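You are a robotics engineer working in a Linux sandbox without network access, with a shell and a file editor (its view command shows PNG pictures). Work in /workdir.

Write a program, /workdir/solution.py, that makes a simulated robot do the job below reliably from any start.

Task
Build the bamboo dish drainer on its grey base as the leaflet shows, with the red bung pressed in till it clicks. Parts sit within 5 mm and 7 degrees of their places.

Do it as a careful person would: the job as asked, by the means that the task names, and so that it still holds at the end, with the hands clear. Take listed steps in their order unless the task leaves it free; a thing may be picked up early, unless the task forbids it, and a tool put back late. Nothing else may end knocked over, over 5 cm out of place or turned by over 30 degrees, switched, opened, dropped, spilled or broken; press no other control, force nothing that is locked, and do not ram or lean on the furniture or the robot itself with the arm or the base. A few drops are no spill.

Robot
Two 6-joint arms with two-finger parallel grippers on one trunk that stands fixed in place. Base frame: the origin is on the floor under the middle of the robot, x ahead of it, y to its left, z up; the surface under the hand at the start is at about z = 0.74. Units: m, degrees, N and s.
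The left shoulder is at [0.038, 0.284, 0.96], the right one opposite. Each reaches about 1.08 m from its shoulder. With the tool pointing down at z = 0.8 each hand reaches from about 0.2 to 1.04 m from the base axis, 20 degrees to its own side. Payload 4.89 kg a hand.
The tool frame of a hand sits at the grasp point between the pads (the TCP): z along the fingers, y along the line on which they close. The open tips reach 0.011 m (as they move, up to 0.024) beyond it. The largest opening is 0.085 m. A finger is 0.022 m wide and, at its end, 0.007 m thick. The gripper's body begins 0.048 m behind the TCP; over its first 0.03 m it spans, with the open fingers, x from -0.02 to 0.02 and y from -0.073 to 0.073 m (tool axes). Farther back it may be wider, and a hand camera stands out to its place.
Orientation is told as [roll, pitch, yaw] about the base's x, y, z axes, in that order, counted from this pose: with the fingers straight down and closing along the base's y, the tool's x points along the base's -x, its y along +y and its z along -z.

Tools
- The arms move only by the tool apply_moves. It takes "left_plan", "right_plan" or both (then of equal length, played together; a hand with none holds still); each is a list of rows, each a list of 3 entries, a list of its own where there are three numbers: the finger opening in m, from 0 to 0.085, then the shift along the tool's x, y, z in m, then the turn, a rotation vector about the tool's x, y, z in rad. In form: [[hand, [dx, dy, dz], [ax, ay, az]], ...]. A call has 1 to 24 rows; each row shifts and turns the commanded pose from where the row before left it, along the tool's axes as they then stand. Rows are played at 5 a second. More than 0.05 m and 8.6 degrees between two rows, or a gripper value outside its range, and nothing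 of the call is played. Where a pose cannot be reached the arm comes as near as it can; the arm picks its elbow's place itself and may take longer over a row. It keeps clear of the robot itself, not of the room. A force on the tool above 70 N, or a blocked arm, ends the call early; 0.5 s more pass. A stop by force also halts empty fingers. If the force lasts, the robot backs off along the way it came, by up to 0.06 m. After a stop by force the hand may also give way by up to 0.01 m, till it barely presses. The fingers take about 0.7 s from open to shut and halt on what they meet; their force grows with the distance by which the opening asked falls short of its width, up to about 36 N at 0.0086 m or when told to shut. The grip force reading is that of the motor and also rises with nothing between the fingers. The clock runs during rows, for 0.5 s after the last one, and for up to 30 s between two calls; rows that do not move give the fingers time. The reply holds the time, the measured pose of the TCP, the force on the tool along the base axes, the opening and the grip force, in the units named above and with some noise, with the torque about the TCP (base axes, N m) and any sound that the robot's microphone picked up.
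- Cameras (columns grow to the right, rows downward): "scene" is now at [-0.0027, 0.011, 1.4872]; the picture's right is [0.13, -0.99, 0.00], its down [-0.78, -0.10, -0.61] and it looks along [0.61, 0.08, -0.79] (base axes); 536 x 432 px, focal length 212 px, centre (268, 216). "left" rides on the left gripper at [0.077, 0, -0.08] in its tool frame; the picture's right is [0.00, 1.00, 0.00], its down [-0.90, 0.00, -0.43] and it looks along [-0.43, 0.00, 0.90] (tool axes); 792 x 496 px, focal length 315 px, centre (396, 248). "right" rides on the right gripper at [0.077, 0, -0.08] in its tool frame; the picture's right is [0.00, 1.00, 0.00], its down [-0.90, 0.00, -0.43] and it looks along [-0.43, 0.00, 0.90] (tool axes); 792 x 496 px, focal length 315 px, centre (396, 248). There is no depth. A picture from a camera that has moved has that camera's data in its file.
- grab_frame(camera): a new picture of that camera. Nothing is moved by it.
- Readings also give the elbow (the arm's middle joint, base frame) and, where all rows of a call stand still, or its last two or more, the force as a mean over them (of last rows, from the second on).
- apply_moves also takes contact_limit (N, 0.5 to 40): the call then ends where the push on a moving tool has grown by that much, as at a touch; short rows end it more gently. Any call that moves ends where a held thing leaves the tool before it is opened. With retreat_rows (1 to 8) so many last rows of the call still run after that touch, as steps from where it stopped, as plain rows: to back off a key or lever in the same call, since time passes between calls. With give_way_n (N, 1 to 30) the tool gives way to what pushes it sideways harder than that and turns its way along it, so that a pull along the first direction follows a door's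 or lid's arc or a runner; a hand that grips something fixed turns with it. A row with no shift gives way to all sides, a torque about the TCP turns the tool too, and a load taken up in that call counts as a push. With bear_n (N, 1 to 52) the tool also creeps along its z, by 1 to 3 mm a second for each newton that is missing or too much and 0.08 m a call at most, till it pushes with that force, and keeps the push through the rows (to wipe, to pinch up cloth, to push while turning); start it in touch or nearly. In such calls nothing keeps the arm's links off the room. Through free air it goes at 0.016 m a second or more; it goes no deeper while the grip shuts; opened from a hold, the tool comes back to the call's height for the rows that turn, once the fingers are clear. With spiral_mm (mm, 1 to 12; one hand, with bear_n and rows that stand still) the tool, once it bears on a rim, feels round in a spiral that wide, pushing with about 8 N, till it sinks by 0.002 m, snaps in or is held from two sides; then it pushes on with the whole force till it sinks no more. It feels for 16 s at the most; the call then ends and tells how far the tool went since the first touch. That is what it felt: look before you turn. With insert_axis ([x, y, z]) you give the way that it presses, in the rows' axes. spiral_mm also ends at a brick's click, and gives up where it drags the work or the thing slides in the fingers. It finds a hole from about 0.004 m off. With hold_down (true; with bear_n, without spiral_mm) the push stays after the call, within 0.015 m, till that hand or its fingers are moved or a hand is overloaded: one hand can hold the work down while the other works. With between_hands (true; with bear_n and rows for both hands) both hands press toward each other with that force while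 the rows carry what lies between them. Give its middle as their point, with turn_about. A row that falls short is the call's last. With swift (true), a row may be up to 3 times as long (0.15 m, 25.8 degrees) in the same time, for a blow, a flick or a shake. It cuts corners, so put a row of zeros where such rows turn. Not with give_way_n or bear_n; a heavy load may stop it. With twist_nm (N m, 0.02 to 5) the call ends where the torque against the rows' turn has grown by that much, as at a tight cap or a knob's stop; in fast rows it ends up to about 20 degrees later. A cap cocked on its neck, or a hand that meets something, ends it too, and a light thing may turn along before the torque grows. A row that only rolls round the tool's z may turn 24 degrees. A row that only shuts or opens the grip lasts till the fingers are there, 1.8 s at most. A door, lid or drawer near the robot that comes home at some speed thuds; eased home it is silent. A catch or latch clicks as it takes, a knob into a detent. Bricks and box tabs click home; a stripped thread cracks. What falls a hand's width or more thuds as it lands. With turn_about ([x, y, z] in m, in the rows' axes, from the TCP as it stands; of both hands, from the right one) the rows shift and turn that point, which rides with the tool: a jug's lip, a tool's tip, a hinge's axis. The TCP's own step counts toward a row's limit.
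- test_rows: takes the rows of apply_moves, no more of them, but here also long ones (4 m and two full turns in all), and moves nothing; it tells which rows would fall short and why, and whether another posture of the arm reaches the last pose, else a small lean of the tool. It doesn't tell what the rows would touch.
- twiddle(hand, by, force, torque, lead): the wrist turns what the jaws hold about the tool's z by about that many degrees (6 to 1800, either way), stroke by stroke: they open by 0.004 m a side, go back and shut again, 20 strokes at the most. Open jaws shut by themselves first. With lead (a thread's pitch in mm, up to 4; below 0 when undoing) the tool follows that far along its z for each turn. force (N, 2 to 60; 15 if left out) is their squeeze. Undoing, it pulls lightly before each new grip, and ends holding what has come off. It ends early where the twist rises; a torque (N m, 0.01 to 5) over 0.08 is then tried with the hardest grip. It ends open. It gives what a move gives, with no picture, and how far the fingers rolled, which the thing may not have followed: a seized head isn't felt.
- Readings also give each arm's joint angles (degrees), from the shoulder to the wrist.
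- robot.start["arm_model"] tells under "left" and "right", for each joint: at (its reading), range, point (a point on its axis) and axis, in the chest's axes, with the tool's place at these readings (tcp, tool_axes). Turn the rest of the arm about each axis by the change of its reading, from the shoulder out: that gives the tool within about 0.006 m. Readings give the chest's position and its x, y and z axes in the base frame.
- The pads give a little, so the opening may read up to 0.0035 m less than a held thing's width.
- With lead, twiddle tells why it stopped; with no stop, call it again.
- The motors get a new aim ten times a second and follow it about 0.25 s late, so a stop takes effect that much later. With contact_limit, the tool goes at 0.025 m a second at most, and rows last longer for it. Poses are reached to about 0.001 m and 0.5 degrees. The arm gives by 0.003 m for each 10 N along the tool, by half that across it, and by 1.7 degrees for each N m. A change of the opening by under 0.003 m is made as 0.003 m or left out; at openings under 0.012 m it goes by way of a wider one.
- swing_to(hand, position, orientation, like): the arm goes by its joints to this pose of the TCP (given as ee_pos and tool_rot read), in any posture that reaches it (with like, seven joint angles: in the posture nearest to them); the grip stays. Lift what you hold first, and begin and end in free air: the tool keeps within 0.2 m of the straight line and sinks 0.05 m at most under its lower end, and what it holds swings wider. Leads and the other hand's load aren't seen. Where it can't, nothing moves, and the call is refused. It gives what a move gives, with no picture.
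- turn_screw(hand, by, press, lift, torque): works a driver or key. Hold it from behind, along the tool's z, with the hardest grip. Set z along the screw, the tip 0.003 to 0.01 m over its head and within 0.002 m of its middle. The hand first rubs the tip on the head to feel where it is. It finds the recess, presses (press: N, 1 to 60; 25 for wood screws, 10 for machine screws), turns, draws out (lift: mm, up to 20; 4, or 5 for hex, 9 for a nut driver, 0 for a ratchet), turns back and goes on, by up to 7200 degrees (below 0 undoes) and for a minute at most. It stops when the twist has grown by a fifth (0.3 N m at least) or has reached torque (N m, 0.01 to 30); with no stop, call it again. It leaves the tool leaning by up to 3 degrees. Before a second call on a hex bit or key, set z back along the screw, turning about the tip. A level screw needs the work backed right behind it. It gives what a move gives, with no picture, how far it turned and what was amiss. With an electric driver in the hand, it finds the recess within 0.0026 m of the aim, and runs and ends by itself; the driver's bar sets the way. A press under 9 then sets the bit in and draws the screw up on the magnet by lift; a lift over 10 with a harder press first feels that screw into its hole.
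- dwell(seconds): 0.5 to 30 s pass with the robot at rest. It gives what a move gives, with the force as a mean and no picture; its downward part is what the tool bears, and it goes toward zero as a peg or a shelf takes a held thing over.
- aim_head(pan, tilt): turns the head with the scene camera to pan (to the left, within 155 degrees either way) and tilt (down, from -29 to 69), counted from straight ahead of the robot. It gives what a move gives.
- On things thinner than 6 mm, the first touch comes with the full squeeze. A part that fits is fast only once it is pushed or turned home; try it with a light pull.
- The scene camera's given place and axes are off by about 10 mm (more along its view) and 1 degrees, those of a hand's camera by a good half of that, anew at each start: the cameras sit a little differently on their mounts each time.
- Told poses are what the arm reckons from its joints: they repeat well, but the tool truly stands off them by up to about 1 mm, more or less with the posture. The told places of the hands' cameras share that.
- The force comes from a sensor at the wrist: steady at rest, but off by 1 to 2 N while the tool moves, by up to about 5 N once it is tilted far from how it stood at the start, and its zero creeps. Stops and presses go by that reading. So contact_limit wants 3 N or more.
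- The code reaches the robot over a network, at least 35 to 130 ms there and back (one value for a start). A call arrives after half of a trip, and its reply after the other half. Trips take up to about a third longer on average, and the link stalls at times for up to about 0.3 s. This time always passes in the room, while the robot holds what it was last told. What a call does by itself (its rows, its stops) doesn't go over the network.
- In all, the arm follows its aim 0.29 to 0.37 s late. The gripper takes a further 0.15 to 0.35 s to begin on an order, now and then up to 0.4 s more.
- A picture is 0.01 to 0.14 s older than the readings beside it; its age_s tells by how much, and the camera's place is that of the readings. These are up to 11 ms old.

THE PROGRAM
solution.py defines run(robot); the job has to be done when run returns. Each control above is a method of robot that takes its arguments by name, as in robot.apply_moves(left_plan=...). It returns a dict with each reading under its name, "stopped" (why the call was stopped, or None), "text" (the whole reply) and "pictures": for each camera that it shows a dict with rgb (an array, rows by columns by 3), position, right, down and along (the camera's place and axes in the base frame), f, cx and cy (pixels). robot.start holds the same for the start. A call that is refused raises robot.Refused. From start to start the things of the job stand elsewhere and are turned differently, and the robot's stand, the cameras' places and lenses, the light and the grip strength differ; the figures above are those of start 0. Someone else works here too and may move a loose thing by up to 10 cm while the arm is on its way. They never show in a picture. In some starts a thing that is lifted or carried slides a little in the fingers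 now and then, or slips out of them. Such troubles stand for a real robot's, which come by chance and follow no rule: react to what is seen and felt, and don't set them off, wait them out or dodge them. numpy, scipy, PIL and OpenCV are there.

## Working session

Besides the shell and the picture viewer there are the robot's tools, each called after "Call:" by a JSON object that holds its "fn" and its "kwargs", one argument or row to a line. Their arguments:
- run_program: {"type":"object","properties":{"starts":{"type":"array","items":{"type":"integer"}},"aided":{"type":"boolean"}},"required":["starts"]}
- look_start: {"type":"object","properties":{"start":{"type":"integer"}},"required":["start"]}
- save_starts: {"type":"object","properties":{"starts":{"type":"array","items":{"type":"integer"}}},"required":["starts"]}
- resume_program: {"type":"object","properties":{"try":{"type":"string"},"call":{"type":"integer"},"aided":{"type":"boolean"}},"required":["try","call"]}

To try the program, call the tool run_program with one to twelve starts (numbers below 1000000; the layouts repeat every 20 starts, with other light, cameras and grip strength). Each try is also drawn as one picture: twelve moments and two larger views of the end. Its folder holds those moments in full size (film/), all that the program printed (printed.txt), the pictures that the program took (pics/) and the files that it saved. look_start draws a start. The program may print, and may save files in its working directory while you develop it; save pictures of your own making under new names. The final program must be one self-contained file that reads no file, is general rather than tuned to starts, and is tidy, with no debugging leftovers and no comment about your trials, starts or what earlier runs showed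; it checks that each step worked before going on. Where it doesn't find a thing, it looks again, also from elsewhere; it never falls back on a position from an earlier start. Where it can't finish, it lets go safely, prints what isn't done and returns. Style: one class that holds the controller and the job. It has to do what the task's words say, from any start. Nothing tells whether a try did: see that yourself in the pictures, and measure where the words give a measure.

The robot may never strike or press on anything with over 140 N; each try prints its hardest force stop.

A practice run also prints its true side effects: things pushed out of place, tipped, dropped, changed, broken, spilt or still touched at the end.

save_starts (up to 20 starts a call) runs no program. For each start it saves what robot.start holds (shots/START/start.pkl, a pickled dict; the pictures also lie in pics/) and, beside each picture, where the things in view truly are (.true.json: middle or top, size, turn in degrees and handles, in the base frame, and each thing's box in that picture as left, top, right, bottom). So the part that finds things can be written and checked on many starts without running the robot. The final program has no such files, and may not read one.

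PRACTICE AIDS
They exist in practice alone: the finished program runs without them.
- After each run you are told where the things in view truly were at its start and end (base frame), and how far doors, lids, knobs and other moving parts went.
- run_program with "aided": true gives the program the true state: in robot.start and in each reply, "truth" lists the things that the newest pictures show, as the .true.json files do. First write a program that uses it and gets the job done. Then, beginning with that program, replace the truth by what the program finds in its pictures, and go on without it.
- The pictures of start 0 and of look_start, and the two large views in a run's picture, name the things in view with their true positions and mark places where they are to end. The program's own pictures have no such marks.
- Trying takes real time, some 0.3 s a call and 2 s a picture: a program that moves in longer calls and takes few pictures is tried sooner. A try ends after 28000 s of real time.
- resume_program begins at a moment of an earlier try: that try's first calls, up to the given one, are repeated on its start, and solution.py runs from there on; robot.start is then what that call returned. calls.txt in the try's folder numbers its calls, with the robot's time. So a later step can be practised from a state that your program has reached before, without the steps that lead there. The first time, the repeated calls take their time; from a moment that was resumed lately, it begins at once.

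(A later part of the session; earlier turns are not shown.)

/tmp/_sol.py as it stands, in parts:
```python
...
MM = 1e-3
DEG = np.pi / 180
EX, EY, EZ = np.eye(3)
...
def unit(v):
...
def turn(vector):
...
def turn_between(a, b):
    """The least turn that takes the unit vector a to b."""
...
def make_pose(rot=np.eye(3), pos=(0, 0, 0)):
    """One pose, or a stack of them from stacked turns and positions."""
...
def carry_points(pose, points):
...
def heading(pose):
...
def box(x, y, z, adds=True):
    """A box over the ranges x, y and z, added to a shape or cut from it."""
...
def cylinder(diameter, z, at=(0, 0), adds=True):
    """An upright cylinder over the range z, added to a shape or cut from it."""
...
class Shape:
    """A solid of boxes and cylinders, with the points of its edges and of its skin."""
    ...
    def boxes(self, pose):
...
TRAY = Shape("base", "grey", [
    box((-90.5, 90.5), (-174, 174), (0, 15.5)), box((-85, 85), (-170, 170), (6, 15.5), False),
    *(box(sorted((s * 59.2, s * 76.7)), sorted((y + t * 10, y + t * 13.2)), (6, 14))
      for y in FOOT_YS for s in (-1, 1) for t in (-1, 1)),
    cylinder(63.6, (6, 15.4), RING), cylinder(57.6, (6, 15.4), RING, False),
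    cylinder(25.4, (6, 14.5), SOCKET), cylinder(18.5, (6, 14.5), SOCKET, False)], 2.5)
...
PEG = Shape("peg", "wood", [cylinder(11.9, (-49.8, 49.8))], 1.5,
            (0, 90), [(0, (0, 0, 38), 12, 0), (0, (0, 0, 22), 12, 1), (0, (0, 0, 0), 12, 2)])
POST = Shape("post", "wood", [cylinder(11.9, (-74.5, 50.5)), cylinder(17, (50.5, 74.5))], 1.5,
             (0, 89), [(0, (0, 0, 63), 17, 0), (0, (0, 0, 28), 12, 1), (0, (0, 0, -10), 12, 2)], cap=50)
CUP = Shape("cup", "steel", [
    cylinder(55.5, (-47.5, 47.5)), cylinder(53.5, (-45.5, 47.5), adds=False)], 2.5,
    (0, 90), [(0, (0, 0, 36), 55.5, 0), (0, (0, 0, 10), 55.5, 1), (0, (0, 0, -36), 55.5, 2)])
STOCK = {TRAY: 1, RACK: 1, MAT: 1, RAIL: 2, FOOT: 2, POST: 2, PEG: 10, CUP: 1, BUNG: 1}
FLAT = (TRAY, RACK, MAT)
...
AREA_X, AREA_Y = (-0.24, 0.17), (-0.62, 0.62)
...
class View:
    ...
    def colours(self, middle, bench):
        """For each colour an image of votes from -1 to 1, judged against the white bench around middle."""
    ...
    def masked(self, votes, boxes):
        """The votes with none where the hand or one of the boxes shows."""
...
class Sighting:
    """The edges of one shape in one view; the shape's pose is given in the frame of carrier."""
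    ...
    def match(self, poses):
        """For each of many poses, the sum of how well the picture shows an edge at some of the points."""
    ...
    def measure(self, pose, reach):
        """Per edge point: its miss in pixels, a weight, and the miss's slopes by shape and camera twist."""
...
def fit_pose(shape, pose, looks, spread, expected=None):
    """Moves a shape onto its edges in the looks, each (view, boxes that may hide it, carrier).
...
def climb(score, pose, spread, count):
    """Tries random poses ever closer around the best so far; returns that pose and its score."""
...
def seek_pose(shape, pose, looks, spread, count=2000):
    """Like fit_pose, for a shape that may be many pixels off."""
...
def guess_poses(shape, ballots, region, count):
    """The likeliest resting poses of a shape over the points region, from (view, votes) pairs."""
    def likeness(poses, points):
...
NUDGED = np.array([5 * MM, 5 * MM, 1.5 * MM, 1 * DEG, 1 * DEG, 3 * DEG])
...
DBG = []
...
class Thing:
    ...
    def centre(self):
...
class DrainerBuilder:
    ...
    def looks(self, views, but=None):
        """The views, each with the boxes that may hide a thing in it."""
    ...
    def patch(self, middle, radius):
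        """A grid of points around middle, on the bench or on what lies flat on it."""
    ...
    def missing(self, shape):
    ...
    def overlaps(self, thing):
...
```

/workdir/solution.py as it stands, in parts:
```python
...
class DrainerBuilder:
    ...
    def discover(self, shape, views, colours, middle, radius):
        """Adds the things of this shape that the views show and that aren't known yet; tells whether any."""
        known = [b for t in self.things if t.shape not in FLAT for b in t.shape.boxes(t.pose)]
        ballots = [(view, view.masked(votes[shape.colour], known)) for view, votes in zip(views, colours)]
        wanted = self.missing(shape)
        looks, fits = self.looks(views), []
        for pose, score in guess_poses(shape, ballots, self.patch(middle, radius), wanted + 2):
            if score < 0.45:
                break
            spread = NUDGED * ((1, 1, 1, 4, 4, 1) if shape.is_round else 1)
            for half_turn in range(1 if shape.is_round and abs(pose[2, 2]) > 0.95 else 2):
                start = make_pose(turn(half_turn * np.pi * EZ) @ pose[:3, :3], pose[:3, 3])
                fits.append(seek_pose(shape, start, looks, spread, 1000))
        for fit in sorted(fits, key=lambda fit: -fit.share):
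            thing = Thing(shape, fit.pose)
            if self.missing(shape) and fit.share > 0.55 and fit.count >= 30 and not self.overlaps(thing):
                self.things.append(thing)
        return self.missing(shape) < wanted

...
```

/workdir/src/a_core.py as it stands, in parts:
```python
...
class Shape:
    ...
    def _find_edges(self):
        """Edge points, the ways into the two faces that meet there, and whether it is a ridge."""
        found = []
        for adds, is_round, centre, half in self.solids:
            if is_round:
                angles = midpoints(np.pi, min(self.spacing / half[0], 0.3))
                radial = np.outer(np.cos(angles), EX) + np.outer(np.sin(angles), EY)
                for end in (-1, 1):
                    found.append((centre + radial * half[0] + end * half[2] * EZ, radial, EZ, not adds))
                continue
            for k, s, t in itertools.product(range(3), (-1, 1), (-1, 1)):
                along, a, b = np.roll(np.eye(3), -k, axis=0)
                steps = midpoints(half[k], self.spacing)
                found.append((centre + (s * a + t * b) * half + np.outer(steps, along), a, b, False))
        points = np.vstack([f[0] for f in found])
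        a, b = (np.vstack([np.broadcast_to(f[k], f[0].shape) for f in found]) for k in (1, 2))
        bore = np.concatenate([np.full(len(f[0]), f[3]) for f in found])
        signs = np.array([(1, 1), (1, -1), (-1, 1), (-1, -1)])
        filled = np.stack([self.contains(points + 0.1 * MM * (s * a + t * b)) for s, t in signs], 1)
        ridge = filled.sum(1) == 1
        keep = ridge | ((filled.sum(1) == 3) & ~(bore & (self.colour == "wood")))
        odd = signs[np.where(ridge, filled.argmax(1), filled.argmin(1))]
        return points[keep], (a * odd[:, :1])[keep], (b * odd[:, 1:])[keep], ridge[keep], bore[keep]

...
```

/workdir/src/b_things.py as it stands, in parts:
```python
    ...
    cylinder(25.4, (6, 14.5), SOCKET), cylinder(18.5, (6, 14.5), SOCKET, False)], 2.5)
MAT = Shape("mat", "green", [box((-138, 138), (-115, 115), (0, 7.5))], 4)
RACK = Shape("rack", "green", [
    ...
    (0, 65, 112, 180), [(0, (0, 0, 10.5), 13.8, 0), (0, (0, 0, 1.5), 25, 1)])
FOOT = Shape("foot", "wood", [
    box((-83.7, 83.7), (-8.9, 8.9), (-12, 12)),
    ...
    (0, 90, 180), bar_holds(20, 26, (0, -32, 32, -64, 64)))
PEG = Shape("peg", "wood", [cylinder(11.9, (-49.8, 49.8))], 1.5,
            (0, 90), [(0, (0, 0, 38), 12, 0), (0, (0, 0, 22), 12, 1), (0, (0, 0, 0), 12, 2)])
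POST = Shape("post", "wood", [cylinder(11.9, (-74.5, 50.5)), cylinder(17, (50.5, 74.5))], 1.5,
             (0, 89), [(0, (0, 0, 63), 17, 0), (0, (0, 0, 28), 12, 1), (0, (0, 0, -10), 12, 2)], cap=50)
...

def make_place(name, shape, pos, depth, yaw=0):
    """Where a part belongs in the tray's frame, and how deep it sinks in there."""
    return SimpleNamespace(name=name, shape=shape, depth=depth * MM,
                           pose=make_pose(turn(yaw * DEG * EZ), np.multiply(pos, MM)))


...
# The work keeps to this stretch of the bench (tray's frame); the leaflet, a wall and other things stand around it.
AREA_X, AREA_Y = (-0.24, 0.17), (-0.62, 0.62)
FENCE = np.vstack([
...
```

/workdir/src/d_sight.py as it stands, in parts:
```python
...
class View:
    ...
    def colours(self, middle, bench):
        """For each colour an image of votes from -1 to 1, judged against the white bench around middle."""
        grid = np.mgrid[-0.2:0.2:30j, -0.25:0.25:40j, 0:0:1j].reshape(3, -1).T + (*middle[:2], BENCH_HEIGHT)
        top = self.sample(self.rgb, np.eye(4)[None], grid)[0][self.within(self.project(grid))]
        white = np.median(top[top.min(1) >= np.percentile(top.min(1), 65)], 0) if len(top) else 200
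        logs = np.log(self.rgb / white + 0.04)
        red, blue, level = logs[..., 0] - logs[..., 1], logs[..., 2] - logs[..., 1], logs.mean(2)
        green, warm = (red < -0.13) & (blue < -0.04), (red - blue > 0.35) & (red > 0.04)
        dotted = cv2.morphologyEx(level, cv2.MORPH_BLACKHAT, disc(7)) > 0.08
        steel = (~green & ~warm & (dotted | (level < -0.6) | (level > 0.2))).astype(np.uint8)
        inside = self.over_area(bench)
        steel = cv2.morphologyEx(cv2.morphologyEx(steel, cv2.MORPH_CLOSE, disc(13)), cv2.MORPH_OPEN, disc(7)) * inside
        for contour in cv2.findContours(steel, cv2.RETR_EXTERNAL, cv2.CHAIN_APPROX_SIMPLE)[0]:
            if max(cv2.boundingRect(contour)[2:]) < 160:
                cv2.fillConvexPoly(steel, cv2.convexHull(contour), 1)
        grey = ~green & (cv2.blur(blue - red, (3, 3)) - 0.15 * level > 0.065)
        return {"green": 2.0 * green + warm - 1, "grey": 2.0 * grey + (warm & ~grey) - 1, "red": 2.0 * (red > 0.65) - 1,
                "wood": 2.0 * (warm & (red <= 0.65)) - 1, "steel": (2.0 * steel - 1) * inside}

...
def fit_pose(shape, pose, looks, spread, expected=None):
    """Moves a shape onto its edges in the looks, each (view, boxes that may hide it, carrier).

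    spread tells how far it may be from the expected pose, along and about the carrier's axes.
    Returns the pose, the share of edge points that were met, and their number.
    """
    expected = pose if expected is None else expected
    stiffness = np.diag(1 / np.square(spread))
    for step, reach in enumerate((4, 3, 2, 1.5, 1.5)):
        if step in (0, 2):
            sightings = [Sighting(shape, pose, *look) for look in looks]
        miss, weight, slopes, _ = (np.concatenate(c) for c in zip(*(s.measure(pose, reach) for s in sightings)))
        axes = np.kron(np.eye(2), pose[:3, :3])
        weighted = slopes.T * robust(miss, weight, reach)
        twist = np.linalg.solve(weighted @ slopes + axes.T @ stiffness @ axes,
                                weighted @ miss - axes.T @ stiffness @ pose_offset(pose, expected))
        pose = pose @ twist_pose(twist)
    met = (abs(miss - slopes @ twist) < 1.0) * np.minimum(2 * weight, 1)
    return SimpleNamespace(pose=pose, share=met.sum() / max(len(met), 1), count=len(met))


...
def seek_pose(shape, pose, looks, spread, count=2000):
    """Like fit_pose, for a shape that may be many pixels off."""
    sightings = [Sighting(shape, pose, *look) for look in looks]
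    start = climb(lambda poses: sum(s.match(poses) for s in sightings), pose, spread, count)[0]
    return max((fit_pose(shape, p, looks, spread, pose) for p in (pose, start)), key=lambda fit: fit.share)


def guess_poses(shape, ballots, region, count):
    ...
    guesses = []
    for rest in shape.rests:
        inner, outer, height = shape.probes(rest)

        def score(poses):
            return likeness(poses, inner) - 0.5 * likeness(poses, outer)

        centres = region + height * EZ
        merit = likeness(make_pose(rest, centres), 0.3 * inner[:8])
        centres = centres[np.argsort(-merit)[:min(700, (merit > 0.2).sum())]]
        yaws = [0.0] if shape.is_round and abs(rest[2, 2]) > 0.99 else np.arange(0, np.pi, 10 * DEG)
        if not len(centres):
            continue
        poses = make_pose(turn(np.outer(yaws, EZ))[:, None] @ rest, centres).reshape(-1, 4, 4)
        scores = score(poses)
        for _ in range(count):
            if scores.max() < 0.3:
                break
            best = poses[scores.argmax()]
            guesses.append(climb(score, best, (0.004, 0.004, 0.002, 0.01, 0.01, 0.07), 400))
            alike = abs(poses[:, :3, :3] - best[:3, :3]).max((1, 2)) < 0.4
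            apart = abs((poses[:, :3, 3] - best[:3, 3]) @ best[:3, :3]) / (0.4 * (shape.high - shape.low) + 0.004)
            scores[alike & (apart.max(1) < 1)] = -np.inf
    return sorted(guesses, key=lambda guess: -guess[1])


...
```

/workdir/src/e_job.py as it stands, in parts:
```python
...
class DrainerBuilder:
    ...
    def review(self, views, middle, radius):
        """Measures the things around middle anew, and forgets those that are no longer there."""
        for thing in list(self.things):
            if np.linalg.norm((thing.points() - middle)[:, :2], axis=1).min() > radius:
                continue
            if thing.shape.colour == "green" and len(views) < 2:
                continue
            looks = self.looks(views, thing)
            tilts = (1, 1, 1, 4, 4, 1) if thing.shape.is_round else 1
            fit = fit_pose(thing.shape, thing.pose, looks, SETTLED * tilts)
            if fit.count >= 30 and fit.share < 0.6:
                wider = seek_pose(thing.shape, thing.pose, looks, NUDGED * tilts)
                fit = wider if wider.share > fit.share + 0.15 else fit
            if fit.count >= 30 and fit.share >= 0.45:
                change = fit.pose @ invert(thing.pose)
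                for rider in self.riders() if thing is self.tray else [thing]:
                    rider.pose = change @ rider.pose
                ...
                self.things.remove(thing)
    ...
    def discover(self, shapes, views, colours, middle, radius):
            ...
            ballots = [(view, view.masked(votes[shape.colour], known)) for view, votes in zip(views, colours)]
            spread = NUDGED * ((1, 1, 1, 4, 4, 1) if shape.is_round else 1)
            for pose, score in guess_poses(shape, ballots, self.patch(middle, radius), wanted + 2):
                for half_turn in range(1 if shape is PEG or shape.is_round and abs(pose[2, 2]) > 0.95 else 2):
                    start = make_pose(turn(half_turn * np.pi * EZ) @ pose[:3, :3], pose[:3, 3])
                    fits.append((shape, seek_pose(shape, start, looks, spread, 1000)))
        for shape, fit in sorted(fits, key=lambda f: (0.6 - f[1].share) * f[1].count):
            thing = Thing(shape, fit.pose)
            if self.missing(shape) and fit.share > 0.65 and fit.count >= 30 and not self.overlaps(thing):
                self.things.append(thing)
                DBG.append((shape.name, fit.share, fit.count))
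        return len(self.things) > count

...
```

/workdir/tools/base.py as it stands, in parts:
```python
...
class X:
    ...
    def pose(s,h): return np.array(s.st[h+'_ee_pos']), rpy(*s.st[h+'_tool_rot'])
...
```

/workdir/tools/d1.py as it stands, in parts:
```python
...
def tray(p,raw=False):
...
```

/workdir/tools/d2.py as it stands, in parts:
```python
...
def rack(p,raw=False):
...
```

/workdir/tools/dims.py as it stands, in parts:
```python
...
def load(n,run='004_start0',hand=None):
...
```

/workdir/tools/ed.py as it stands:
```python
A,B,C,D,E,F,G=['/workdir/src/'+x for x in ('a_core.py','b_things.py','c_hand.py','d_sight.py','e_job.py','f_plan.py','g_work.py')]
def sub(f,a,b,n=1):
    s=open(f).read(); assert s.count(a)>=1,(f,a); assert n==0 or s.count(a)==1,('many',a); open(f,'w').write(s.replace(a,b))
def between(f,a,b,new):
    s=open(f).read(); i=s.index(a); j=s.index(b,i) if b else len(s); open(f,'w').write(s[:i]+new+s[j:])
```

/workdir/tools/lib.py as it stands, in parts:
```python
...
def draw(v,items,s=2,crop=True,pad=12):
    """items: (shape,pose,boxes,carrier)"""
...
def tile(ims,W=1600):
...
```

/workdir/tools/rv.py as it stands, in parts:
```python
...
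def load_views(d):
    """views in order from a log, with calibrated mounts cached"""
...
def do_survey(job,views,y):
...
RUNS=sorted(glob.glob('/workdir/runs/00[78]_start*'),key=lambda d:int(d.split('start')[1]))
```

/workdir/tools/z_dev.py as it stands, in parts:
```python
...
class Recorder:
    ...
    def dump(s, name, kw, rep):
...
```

View /workdir/v/a.png

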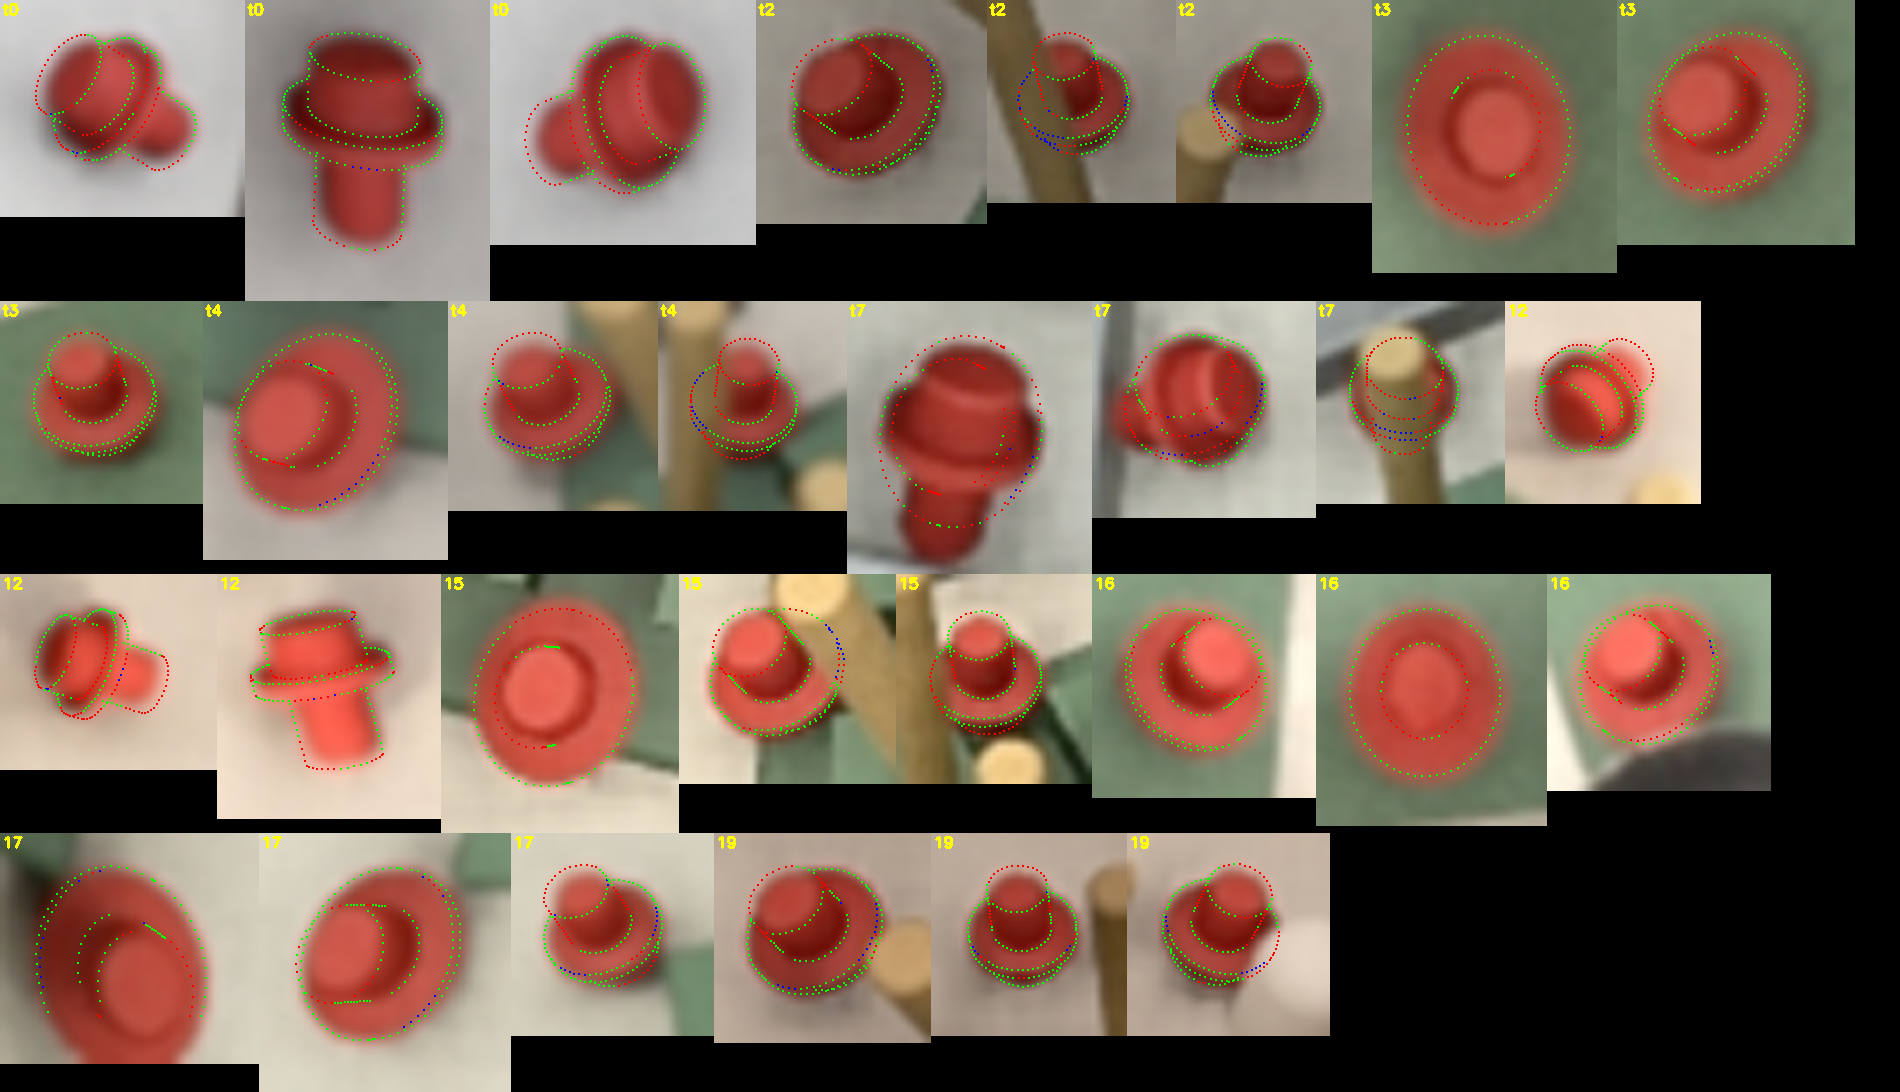

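```bash
cd /workdir && cat > /tmp/t.py <<'EOF'
exec(open('tools/rv.py').read())
BP={0:((432.1,-321.7,750.9),(-.92,.02,-.38)),2:((696.3,-141.1,749),EZ),3:((499.5,-173,757),EZ),12:((768.3,-353.6,750.8),(-.06,-.93,-.37)),15:((558.35,-159.5,755),EZ),16:((422.5,-262.9,756),EZ),17:((552.1,-105.6,749),EZ),19:((698.6,-197.2,748.3),EZ)}
data=[];rack=[]
for d in RUNS:
    k=int(d.split('start')[1]); job,views=load_views(d)
    if len(views)<12: continue
    T=json.load(open(glob.glob(f'shots/{k}/pics/*scene.true.json')[0]))
    T=T if isinstance(T,list) else T.get('things',T)
    if k==0: print(T[4])
    pegs=[t for t in T if 'peg' in t['name'] or 'post' in t['name']]
    key='middle'
    job.things+=[Thing(POST if 'post' in t['name'] else PEG,make_pose(pos=t[key])) for t in pegs]
    V=views[0:3]+views[9:12]
    if k in BP: data.append([make_pose(turn_between(EZ,unit(np.array(BP[k][1]))),np.array(BP[k][0])*MM),job.looks(V)])
    if len(pegs)==12:
        P=np.array([t[key] for t in pegs]); posts=np.array([t[key] for t in pegs if 'post' in t['name']]); w=posts[0]-posts[1]; w*=np.sign(w[1]); yaw=np.arctan2(-w[0],w[1])
        rack.append([make_pose(turn(yaw*EZ),np.r_[P.mean(0)[:2],.74])@make_pose(pos=(-.058,0,0)),job.looks(V)])
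def opt(make,p,data,step,spread):
    p=np.array(p,float)
    def ev(p,upd=False):
        sh=make(p); tot=0;n=0;sh_=[]
        for it in data:
            f=fit_pose(sh,it[0],it[1],spread) if spread is not None else SimpleNamespace(pose=it[0],share=0)
            sh_.append(f.share)
            if upd: it[0]=f.pose
            for look in it[1]:
                m,w,_,_=Sighting(sh,f.pose,*look).measure(f.pose,2); tot+=(np.minimum(2*w,1)*np.exp(-m**2/.5)).sum(); n+=len(m)
        if upd: print(p,round(tot/n,3),np.round(sh_,2))
        return tot/n
    for s in step:
        best=ev(p,True)
        for i in range(len(p)):
            for sg in (1,-1):
                while True:
                    q=p.copy(); q[i]+=sg*s; e=ev(q)
                    if e>best: best,p=e,q
                    else: break
    ev(p,True)
opt(lambda p:Shape("bung","red",[cylinder(p[0],(-p[1],0)),cylinder(p[2],(0,p[3])),cylinder(p[4],(p[3],p[5]))],1.2),[17.4,8,25.6,3.5,12.8,16],data,(.5,.25),NUDGED*(1,1,1,4,4,1))
for it in data: print(it[0][:3,3]*1000,it[0][:3,2])
opt(lambda p:Shape("rack","green",[box((p[0],p[1]),(-p[2],p[2]),(0,p[3])),*(box((x-p[4],x+p[4]),(-p[5],p[5]),(p[3],p[6])) for x in (10,58,106))],4),[-138,138,115,7.5,13,95,24],rack[:6],(1,.5),None)
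EOF
time python3 /tmp/t.py | cut -c1-600
```

```text
{'name': 'plate peg', 'centre': [0.705, -0.202, 0.799], 'size': [0.012, 0.012, 0.1], 'yaw': -90.0, 'tilt': 0, 'foot_top_z': [0.749, 0.849], 'box': [333, 179, 341, 195]}Traceback (most recent call last):
  File "/tmp/t.py", line 12, in <module>
    job.things+=[Thing(POST if 'post' in t['name'] else PEG,make_pose(pos=t[key])) for t in pegs]
                                                                          ~^^^^^
KeyError: 'middle'

real	0m0.585s
user	0m0.769s
sys	0m0.104s
```

```bash
cd /workdir && sed -i "s/key='middle'/key='centre'/" /tmp/t.py && time python3 /tmp/t.py | cut -c1-600
```

```text
{'name': 'plate peg', 'centre': [0.705, -0.202, 0.799], 'size': [0.012, 0.012, 0.1], 'yaw': -90.0, 'tilt': 0, 'foot_top_z': [0.749, 0.849], 'box': [333, 179, 341, 195]}
[17.4  8.  25.6  3.5 12.8 16. ] 0.565 [0.77 0.77 0.74 0.74 0.81 0.8  0.76 0.84]
[14.9  8.  25.6  3.  12.8 17. ] 0.601 [0.8  0.82 0.76 0.74 0.85 0.82 0.78 0.87]
[15.4   8.   25.6   3.   11.55 17.75] 0.627 [0.8  0.84 0.85 0.72 0.87 0.84 0.79 0.84]
[ 432.35 -321.55  751.86] [-0.91 -0.04 -0.41]
[ 696.42 -140.85  747.42] [0.02 0.   1.  ]
[ 499.63 -172.75  756.71] [ 0. -0.  1.]
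[ 768.47 -353.35  750.65] [-0.03 -0.93 -0.37]
[ 558.13 -160.24  756.13] [-0.01 -0.02  1.  ]
[ 422.65 -263.01  756.03] [-0.02 -0.    1.  ]
[ 552.08 -105.29  747.59] [-0.01  0.01  1.  ]
[ 698.87 -197.33  747.42] [ 0.01 -0.01  1.  ]
[-138.   138.   115.     7.5   13.    95.    24. ] 0.548 [0 0 0 0 0 0]
[-137.   137.   114.     7.5   13.    95.    23. ] 0.638 [0 0 0 0 0 0]
[-136.5  137.5  114.5    7.    13.    94.5   23. ] 0.651 [0 0 0 0 0 0]
real	0m26.370s
user	0m27.496s
sys	0m0.432s
```

```bash
cd /workdir && python3 - <<'EOF'
exec(open('tools/ed.py').read())
between(B,'MAT = Shape','FOOT = Shape','''MAT = Shape("mat", "green", [box((-137, 137), (-114.5, 114.5), (0, 7.5))], 4)
RACK = Shape("rack", "green", [
    box((-137, 137), (-114.5, 114.5), (0, 7.5)),
    *(box((x - 13, x + 13), (-94.5, 94.5), (7.5, 23.5)) for x in (10, 58, 106))], 4)
BUNG = Shape("bung", "red", [
    cylinder(16.4, (-8, 0)), cylinder(25.6, (0, 3)), cylinder(12, (3, 17.4))], 1.2,
    (0, 65, 113, 180), [(0, (0, 0, 10.5), 13, 0), (0, (0, 0, 1.5), 25.6, 1)])
''')
sub(E,'''            spread = NUDGED * ((1, 1, 1, 4, 4, 1) if shape.is_round else 1)
''','')
sub(E,'seek_pose(shape, start, looks, spread, 1000)','seek_pose(shape, start, looks, NUDGED * freedom(shape), 1000)')
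sub(E,'''            tilts = (1, 1, 1, 4, 4, 1) if thing.shape.is_round else 1
''','')
sub(E,'SETTLED * tilts','SETTLED * freedom(thing.shape)')
sub(E,'NUDGED * tilts','NUDGED * freedom(thing.shape)')
sub(E,'fit.share > 0.65 and','fit.share > 0.55 and')
sub(E,'middle, radius), wanted + 2):','middle, radius), wanted + 3):')
sub(B,'''

def make_place''','''

def freedom(shape):
    """How readily a resting shape shifts and turns, along and about x, y and z."""
    return np.array((1, 1, 0.01, 0.01, 0.01, 1) if shape in FLAT else (1, 1, 1, 4, 4, 1) if shape.is_round else (1,) * 6)


def make_place''')
sub(D,'(0.004, 0.004, 0.002, 0.01, 0.01, 0.07), 400))','freedom(shape) * (4, 4, 2, 10, 10, 70) * MM, 600))')
EOF
cat > /tmp/t.py <<'EOF'
exec(open('tools/rv.py').read())
def truth(k):
    out=[]
    T=json.load(open(glob.glob(f'shots/{k}/pics/*scene.true.json')[0]))
    return T if isinstance(T,list) else T.get('things',T)
for d in RUNS[int(sys.argv[1])::2]:
    job,views=load_views(d); k=int(d.split('start')[1])
    if len(views)<12: continue
    DBG.clear()
    t=time.time(); do_survey(job,views[6:9],.38); do_survey(job,views[9:12],-.37)
    E=[]
    for T in truth(k):
        c=[np.array(x.centre-T['centre'])*1000 for x in job.things if x.shape.name in T['name'].split()[-1]]
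        E.append(min(c,key=np.linalg.norm) if c else np.ones(3)*99)
    E=np.array(E)
    print(k,round(time.time()-t),{s.name: job.missing(s) for s in STOCK if job.missing(s)},'maxerr',abs(E).max(0),{n:round(float(min(s for m,s,c in DBG if m==n)),2) for n,_,_ in DBG},[(t.centre*1000,t.pose[:3,2]) for t in job.things if t.shape in (BUNG,CUP)])
    pickle.dump([(t.shape.name,t.pose) for t in job.things],open(d+'/things.pkl','wb'))
    ims=[]
    for v in views[6:12]:
        near=[t for t in job.things if t.shape is not TRAY and (t.centre[1]>job.tray.centre[1])==(v.hand=='left')]
        ims.append(draw(v,[(t.shape,t.pose,job.looks([v],t)[0][1],np.eye(4)) for t in near],2))
    cv2.imwrite('v/sv%s.png'%k,tile(ims,1900))
EOF
export OMP_NUM_THREADS=1 OPENBLAS_NUM_THREADS=1; (python3 /tmp/t.py 0 > /tmp/o0 & sleep 1; python3 /tmp/t.py 1 > /tmp/o1; wait); cat /tmp/o0 /tmp/o1 | sed 's/array//g'
```

```text
0 19 {'rack': 1} maxerr [0.39 0.78 3.24] {'mat': 0.91, 'rail': 0.96, 'foot': 0.97, 'post': 0.81, 'peg': 0.82, 'cup': 0.84, 'bung': 0.78} [(([ 525.82, -249.22,  793.82]), ([-0.,  0.,  1.])), (([ 432.16, -321.64,  751.44]), ([-0.92, -0.02, -0.38]))]
2 21 {} maxerr [0.58 0.58 1.46] {'mat': 0.83, 'rail': 0.95, 'foot': 0.97, 'rack': 0.88, 'post': 0.95, 'peg': 0.93, 'cup': 0.92, 'bung': 0.87} [(([ 454.99, -156.04,  795.93]), ([ 0., -0.,  1.])), (([ 696.3 , -141.11,  748.73]), ([ 0.03, -0.01,  1.  ]))]
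4 22 {} maxerr [47.79  0.93  5.75] {'mat': 0.88, 'rail': 0.97, 'foot': 0.98, 'peg': 0.58, 'rack': 0.81, 'post': 0.78, 'cup': 0.81, 'bung': 0.82} [(([ 420.06, -398.98,  794.  ]), ([-0.,  0.,  1.])), (([ 646.89, -204.48,  754.32]), ([0.03, 0.03, 1.  ]))]
12 22 {} maxerr [  7.18 150.47   2.69] {'mat': 0.84, 'rail': 0.95, 'foot': 0.97, 'post': 0.72, 'rack': 0.75, 'peg': 0.9, 'cup': 0.81, 'bung': 0.73} [(([ 509.73, -309.41,  794.85]), ([0., 0., 1.])), (([ 768.6 , -353.48,  750.31]), ([-0.05, -0.93, -0.36]))]
16 25 {'rack': 1} maxerr [ 23.37 148.49   2.6 ] {'mat': 0.89, 'rail': 0.96, 'foot': 0.85, 'post': 0.63, 'peg': 0.82, 'cup': 0.85, 'bung': 0.9} [(([ 439.52, -331.3 ,  794.02]), ([0., 0., 1.])), (([ 422.43, -262.88,  755.05]), ([-0.04, -0.02,  1.  ]))]
3 18 {} maxerr [267.23 548.06   9.9 ] {'mat': 0.72, 'rail': 0.94, 'foot': 0.94, 'post': 0.59, 'peg': 0.56, 'rack': 0.82, 'cup': 0.86, 'bung': 0.91} [(([ 514.54, -323.81,  794.95]), ([0.01, 0.  , 1.  ])), (([ 499.6 , -172.66,  756.47]), ([0.01, 0.  , 1.  ]))]
7 22 {} maxerr [1.01 1.39 1.82] {'mat': 0.89, 'rail': 0.92, 'foot': 0.95, 'rack': 0.62, 'post': 0.97, 'peg': 0.93, 'cup': 0.93, 'bung': 0.91} [(([ 406.11, -412.2 ,  794.47]), ([-0., -0.,  1.])), (([ 562.6 , -184.81,  750.26]), ([ 0.06,  0.92, -0.38]))]
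15 20 {} maxerr [46.77  3.41 10.51] {'mat': 0.85, 'rail': 0.96, 'foot': 0.96, 'peg': 0.58, 'rack': 0.86, 'post': 0.87, 'cup': 0.88, 'bung': 0.83} [(([ 436.82, -375.23,  794.12]), ([ 0., -0.,  1.])), (([ 558.21, -160.12,  755.  ]), ([-0.02,  0.01,  1.  ]))]
17 22 {'cup': 1} maxerr [308.14 635.34  77.54] {'mat': 0.68, 'rail': 0.97, 'foot': 0.98, 'post': 0.56, 'peg': 0.59, 'rack': 0.85, 'bung': 0.79} [(([ 551.88, -105.25,  747.23]), ([-0.01,  0.04,  1.  ]))]
19 26 {'rack': 1} maxerr [ 48.37 149.45   8.66] {'mat': 0.9, 'rail': 0.99, 'foot': 0.98, 'post': 0.7, 'peg': 0.56, 'cup': 0.87, 'bung': 0.82} [(([ 433.1 , -325.74,  794.42]), ([0., 0., 1.])), (([ 698.96, -197.12,  747.37]), ([ 0.02, -0.02,  1.  ]))]
```

```bash
cd /workdir && python3 - <<'EOF'
exec(open('tools/ed.py').read())
sub(D,'''        merit = likeness(make_pose(rest, centres), 0.3 * inner[:8])
''','''        core = inner @ rest.T
        core[:, :2] *= 0.8 * min(core[:, :2].std(0)) / max(core[:, :2].std(0))
        merit = likeness(make_pose(pos=centres), core[:20])
''')
sub(E,'DBG.append((shape.name, fit.share, fit.count))','DBG.append((shape.name, fit.share, fit.count, fit.pose, views[0].hand))')
EOF
sed -i 's/for m,s,c in DBG if m==n)),2) for n,_,_ in DBG},.*/for m,s,*c in DBG if m==n)),2) for n,*_ in DBG})\n    for n,s,c,p,h in DBG:\n        if s<.8 and n not in ("mat","rack"): print("    ",n,round(s,2),c,(p[:3,3]-job.tray.centre)*1000,p[:3,2],h)/' /tmp/t.py
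export OMP_NUM_THREADS=1 OPENBLAS_NUM_THREADS=1; (python3 /tmp/t.py 0 > /tmp/o0 & sleep 1; python3 /tmp/t.py 1 > /tmp/o1; wait); cat /tmp/o0 /tmp/o1 | sed 's/array//g'
```

```text
0 21 {} maxerr [ 0.42  0.72 10.41] {'mat': 0.91, 'rail': 0.96, 'foot': 0.97, 'rack': 0.55, 'peg': 0.82, 'post': 0.8, 'cup': 0.84, 'bung': 0.76}
     post 0.8 593 [  75.9  -259.22   72.76] [-0.  0.  1.] right
     bung 0.76 445 [-197.13 -428.59   12.25] [-0.92 -0.01 -0.4 ] right
2 20 {} maxerr [0.57 0.58 1.18] {'mat': 0.77, 'rail': 0.95, 'foot': 0.96, 'rack': 0.88, 'post': 0.95, 'peg': 0.92, 'bung': 0.88, 'cup': 0.66}
     cup 0.66 691 [-125.97 -260.4    56.83] [ 0.01 -0.1   0.99] right
4 22 {} maxerr [47.79  0.53  2.12] {'mat': 0.89, 'rail': 0.97, 'foot': 0.98, 'peg': 0.56, 'rack': 0.8, 'post': 0.92, 'cup': 0.84, 'bung': 0.75}
     peg 0.56 433 [-236.19  484.46    0.67] [0.   1.   0.03] left
     bung 0.75 468 [  67.04 -212.15   13.74] [0.05 0.03 1.  ] right
12 24 {} maxerr [ 48.51 150.47   2.07] {'mat': 0.84, 'rail': 0.95, 'foot': 0.97, 'post': 0.72, 'rack': 0.75, 'peg': 0.85, 'cup': 0.81, 'bung': 0.7}
     post 0.72 503 [-236.41  285.28    1.77] [ 0.01 -1.    0.02] left
     bung 0.7 570 [  87.9  -460.83   10.82] [-0.1  -0.92 -0.37] right
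16 22 {} maxerr [47.19  7.96  1.56] {'mat': 0.89, 'rail': 0.95, 'foot': 0.97, 'peg': 0.63, 'rack': 0.83, 'post': 0.99, 'cup': 0.84, 'bung': 0.9}
     peg 0.63 313 [-166.7   608.4     6.88] [ 1.    0.   -0.01] left
3 22 {} maxerr [ 48.24 149.58   1.2 ] {'mat': 0.72, 'rail': 0.94, 'foot': 0.94, 'peg': 0.57, 'post': 0.59, 'rack': 0.82, 'cup': 0.87, 'bung': 0.91}
     peg 0.65 166 [-62.42 462.41   3.89] [ 0.99  0.05 -0.1 ] left
     peg 0.59 382 [-236.03  512.3    -1.4 ] [-0.   -1.    0.01] left
     post 0.59 200 [-219.47  177.81   76.52] [0.22 0.02 0.97] left
     peg 0.57 462 [-236.79  365.1    -2.94] [-0.   -1.    0.02] left
7 21 {'bung': 1} maxerr [ 49.   150.08   1.95] {'mat': 0.9, 'rail': 0.94, 'foot': 0.96, 'peg': 0.73, 'post': 0.66, 'rack': 0.82, 'cup': 0.92}
     peg 0.73 121 [-92.4  480.5    5.62] [ 0.99 -0.01  0.16] left
     post 0.66 211 [-16.98 478.22   1.23] [ 1.   -0.03  0.  ] left
15 21 {} maxerr [46.77  3.41  2.34] {'mat': 0.85, 'rail': 0.96, 'foot': 0.96, 'peg': 0.56, 'rack': 0.86, 'post': 0.99, 'cup': 0.89, 'bung': 0.84}
     peg 0.56 459 [-235.07  357.3    -0.44] [ 0.   -1.    0.02] left
17 25 {} maxerr [48.34 49.52  2.1 ] {'mat': 0.92, 'rail': 0.96, 'foot': 0.98, 'peg': 0.59, 'rack': 0.85, 'post': 0.96, 'cup': 0.74, 'bung': 0.8}
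     peg 0.7 328 [-233.67  251.37    4.06] [-0. -1. -0.] left
     peg 0.62 441 [-235.23  340.32    0.47] [-0.    1.   -0.02] left
     peg 0.59 186 [-225.17  177.48   46.26] [ 0.21 -0.03  0.98] left
     cup 0.74 770 [-183.44 -368.92   52.19] [-0.3  -0.    0.95] right
     bung 0.8 429 [-178.24 -212.3     8.21] [-0.02  0.02  1.  ] right
19 18 {} maxerr [106.71 855.59  74.52] {'mat': 0.9, 'rail': 0.99, 'foot': 0.98, 'post': 0.69, 'peg': 0.56, 'rack': 0.84, 'cup': 0.9, 'bung': 0.84}
     post 0.69 443 [-166.98  608.44    5.78] [-1.   -0.04  0.06] left
     post 0.78 127 [-48.51 467.76   8.53] [ 0.93 -0.36  0.02] left
     peg 0.56 479 [-235.35  369.37    1.48] [ 0. -1. -0.] left
```

```bash
cd /workdir && python3 - <<'EOF'
exec(open('tools/ed.py').read())
sub(A,'min(self.spacing / half[0], 0.3)','min(self.spacing / half[0], 0.2)')
sub(B,'(-49.8, 49.8))], 1.5','(-49.8, 49.8))], 2.5')
sub(B,'(50.5, 74.5))], 1.5','(50.5, 74.5))], 2.5')
between(B,'    return np.array((1, 1, 0.01','\n\n\ndef make_place','''    tilt = 0.01 if shape in FLAT else 4 if shape in (BUNG, PEG, POST) else 1
    return np.array([1, 1, min(tilt, 1), tilt, tilt, 1])''')
sub(D,'''        return {"green": 2.0 * green + warm - 1, "grey": 2.0 * grey + (warm & ~grey) - 1, "red": 2.0 * (red > 0.65) - 1,
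                "wood": 2.0 * (warm & (red <= 0.65)) - 1, "steel": (2.0 * steel - 1) * inside}''',
'''        votes = {"green": 2.0 * green + warm - 1, "grey": 2.0 * grey + (warm & ~grey) - 1, "steel": 2.0 * steel - 1,
                 "red": 2.0 * (red > 0.65) - 1, "wood": 2.0 * (warm & (red <= 0.65)) - 1}
        return {colour: image * inside if colour in ("wood", "steel") else image for colour, image in votes.items()}''')
sub(B,'AREA_X, AREA_Y = (-0.24, 0.17), (-0.62, 0.62)','AREA_X, AREA_Y = (-0.235, 0.17), (-0.6, 0.6)')
sub(D,'''    start = climb(lambda poses: sum(s.match(poses) for s in sightings), pose, spread, count)[0]
    return max((fit_pose(shape, p, looks, spread, pose) for p in (pose, start)), key=lambda fit: fit.share)''',
'''    start = climb(lambda poses: sum(s.match(poses) for s in sightings), pose, spread, count)[0]
    return max((fit_pose(shape, p, looks, spread, pose) for p in (pose, start)), key=lambda fit: fit.share)''')
sub(D,'''    return SimpleNamespace(pose=pose, share=met.sum() / max(len(met), 1), count=len(met))''',
'''    return SimpleNamespace(pose=pose, share=met.sum() / max(len(met), 1), count=len(met), proof=(met - 0.6).sum())''')
sub(D,"Returns the pose, the share of edge points that were met, and their number.","Returns the pose, the number of edge points, the share of them that were met, and a proof from both.")
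between(E,'        for shape, fit in sorted(fits','        return len(self.things) > count','''        for shape, fit in sorted(fits, key=lambda f: -f[1].proof):
            if self.missing(shape) and fit.share > 0.45 and not self.overlaps(Thing(shape, fit.pose)):
                again = seek_pose(shape, fit.pose, self.looks(views), NUDGED * freedom(shape) * (1, 1, 2, 1, 1, 1), 3000)
                fit = max(fit, again, key=lambda f: f.proof)
                if fit.proof > 35 and not self.overlaps(Thing(shape, fit.pose)):
                    self.things.append(Thing(shape, fit.pose))
                    DBG.append((shape.name, fit.share, fit.count, fit.pose, views[0].hand))
''')
EOF
export OMP_NUM_THREADS=1 OPENBLAS_NUM_THREADS=1; (python3 /tmp/t.py 0 > /tmp/o0 & sleep 1; python3 /tmp/t.py 1 > /tmp/o1; wait); cat /tmp/o0 /tmp/o1 | sed 's/array//g'
```

```text
0 18 {'post': 1} maxerr [  0.2  150.44   2.09] {'mat': 0.91, 'rail': 0.96, 'foot': 0.98, 'rack': 0.8, 'peg': 0.94, 'post': 0.96, 'cup': 0.85, 'bung': 0.8}
2 19 {'rack': 1} maxerr [0.62 0.57 1.65] {'mat': 0.78, 'rail': 0.95, 'foot': 0.96, 'peg': 0.86, 'post': 0.84, 'cup': 0.92, 'bung': 0.87}
4 18 {} maxerr [1.03 0.48 1.59] {'mat': 0.89, 'rail': 0.97, 'foot': 0.97, 'rack': 0.8, 'peg': 0.92, 'post': 0.94, 'cup': 0.85, 'bung': 0.84}
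12 18 {} maxerr [1.23 1.19 2.52] {'mat': 0.83, 'rail': 0.96, 'foot': 0.97, 'rack': 0.75, 'post': 0.94, 'peg': 0.9, 'cup': 0.83, 'bung': 0.74}
     bung 0.74 569 [  88.05 -460.6    10.62] [-0.04 -0.93 -0.38] right
16 19 {} maxerr [0.79 0.65 1.56] {'mat': 0.9, 'rail': 0.96, 'foot': 0.85, 'rack': 0.83, 'post': 0.98, 'peg': 0.94, 'cup': 0.84, 'bung': 0.91}
3 19 {} maxerr [1.03 0.64 1.33] {'mat': 0.72, 'rail': 0.95, 'foot': 0.94, 'rack': 0.82, 'peg': 0.95, 'post': 0.97, 'cup': 0.87, 'bung': 0.91}
7 17 {} maxerr [0.99 1.1  1.67] {'mat': 0.89, 'rail': 0.95, 'foot': 0.96, 'rack': 0.83, 'post': 0.99, 'peg': 0.94, 'cup': 0.92, 'bung': 0.93}
15 19 {} maxerr [1.23 0.71 2.44] {'mat': 0.85, 'rail': 0.96, 'foot': 0.96, 'rack': 0.86, 'post': 0.98, 'peg': 0.92, 'cup': 0.89, 'bung': 0.94}
17 20 {'cup': 1} maxerr [0.45 1.07 1.54] {'mat': 0.92, 'rail': 0.96, 'foot': 0.98, 'rack': 0.85, 'post': 0.96, 'peg': 0.95, 'bung': 0.8}
19 18 {} maxerr [0.9  0.52 1.32] {'mat': 0.9, 'rail': 0.99, 'foot': 0.98, 'rack': 0.84, 'post': 0.99, 'peg': 0.96, 'cup': 0.9, 'bung': 0.87}
```

```bash
cd /workdir && cat > /tmp/t2.py <<'EOF'
exec(open('tools/rv.py').read())
SH={s.name:s for s in STOCK}
ims=[]
for d,sh in (('runs/007_start0',POST),('runs/008_start2',RACK),('runs/008_start17',CUP)):
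    job,views=load_views(d)
    job.things=[job.tray]+[Thing(SH[n],p) for n,p in pickle.load(open(d+'/things.pkl','rb'))[1:] if sh is not RACK]
    V=views[9:12]
    middle=carry_points(job.tray.pose,(-.04,-.37,0))
    col=[v.colours(middle,job.bench) for v in V]
    known = [b for t in job.things if t.shape not in FLAT for b in t.shape.boxes(t.pose)]
    ballots=[(v,v.masked(c[sh.colour],known)) for v,c in zip(V,col)]
    G=guess_poses(sh,ballots,job.patch(middle,.29),4)
    print(d)
    for pose,s in G:
      for h in (0,1):
        f=seek_pose(sh,make_pose(turn(h*np.pi*EZ)@pose[:3,:3],pose[:3,3]),job.looks(V),NUDGED*freedom(sh),1000); print(pose[:3,3]*1000,pose[:3,2],round(heading(pose)/DEG),round(s,2),f.pose[:3,3]*1000,f.pose[:3,2],round(f.share,2),f.count)
    for v,b in ballots: ims.append(cv2.resize((v.rgb[...,::-1]*.6+(b[...,None]+1)*50).astype('u1'),None,fx=.8,fy=.8)[::-1,::-1])
cv2.imwrite('v/a.png',tile(ims,1905))
EOF
python3 /tmp/t2.py
```

```text
runs/007_start0
[ 704.49 -151.99  820.91] [-0.08 -0.06  1.  ] -1 0.68 [ 705.32 -152.05  822.25] [-0.  0.  1.] 0.99 307
[ 704.49 -151.99  820.91] [-0.08 -0.06  1.  ] -1 0.68 [ 705.3  -152.04  822.13] [-0.  0.  1.] 0.98 307
runs/008_start2
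[ 528.75 -238.88  739.02] [-0. -0.  1.] 179 1.09 [ 530.71 -230.84  739.02] [-0. -0.  1.] 0.54 1625
[ 528.75 -238.88  739.02] [-0. -0.  1.] 179 1.09 [ 530.55 -230.89  739.02] [0. 0. 1.] 0.88 2058
[ 530.44 -248.89  738.99] [ 0. -0.  1.] 12 1.01 [ 530.55 -230.89  739.  ] [-0. -0.  1.] 0.88 2056
[ 530.44 -248.89  738.99] [ 0. -0.  1.] 12 1.01 [ 530.73 -230.85  739.  ] [-0.  0.  1.] 0.54 1625
[ 534.41 -270.67  738.9 ] [-0.  0.  1.] 129 0.92 [ 547.22 -268.64  738.9 ] [0. 0. 1.] 0.21 1888
[ 534.41 -270.67  738.9 ] [-0.  0.  1.] 129 0.92 [ 530.2  -256.25  738.9 ] [ 0. -0.  1.] 0.25 1940
[ 520.62 -260.78  738.96] [0. 0. 1.] 32 0.89 [ 511.15 -259.98  738.96] [0. 0. 1.] 0.31 1926
[ 520.62 -260.78  738.96] [0. 0. 1.] 32 0.89 [ 528.54 -252.84  738.96] [ 0. -0.  1.] 0.17 1791
runs/008_start17
[ 542.8  -259.1   790.66] [-0.01 -0.    1.  ] -17 1.09 [ 537.43 -260.61  789.19] [-0.03 -0.02  1.  ] 0.53 557
[ 542.8  -259.1   790.66] [-0.01 -0.    1.  ] -17 1.09 [ 537.42 -260.63  789.26] [-0.02 -0.02  1.  ] 0.52 556
[ 536.74 -254.98  769.05] [ 0.18 -0.98  0.  ] 11 0.97 [ 535.1  -245.37  765.98] [ 0.09 -1.    0.04] 0.33 631
[ 536.74 -254.98  769.05] [ 0.18 -0.98  0.  ] 11 0.97 [ 538.24 -264.81  768.56] [-0.01  1.   -0.02] 0.32 635
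[ 523.17 -269.55  768.74] [0.94 0.34 0.  ] 110 0.96 [ 523.01 -268.31  769.74] [ 0.95  0.3  -0.02] 0.45 529
[ 523.17 -269.55  768.74] [0.94 0.34 0.  ] 110 0.96 [ 523.07 -269.34  768.57] [-0.94 -0.34  0.01] 0.42 438
[ 526.48 -254.88  768.84] [ 0.84 -0.54  0.  ] 57 0.96 [ 525.74 -254.57  768.89] [ 0.84 -0.54 -0.  ] 0.36 523
[ 526.48 -254.88  768.84] [ 0.84 -0.54  0.  ] 57 0.96 [ 534.86 -252.66  770.8 ] [-0.86  0.52 -0.  ] 0.36 495
[ 538.46 -272.09  766.75] [-0.09  1.   -0.01] -175 0.93 [ 537.5  -282.72  766.51] [-0.01  1.   -0.01] 0.36 640
[ 538.46 -272.09  766.75] [-0.09  1.   -0.01] -175 0.93 [ 537.07 -282.96  765.15] [ 0.02 -1.    0.01] 0.31 638
[ 527.9  -266.64  787.82] [ 0.01 -0.    1.  ] -3 0.82 [ 537.21 -260.56  788.6 ] [-0.02 -0.02  1.  ] 0.52 552
[ 527.9  -266.64  787.82] [ 0.01 -0.    1.  ] -3 0.82 [ 538.72 -263.41  788.07] [-0.05  0.03  1.  ] 0.48 572
[ 527.94 -249.45  783.17] [-0.  0.  1.] -3 0.65 [ 532.93 -263.22  782.82] [0.05 0.01 1.  ] 0.48 573
[ 527.94 -249.45  783.17] [-0.  0.  1.] -3 0.65 [ 536.05 -261.76  785.8 ] [-0.01 -0.01  1.  ] 0.44 554
```

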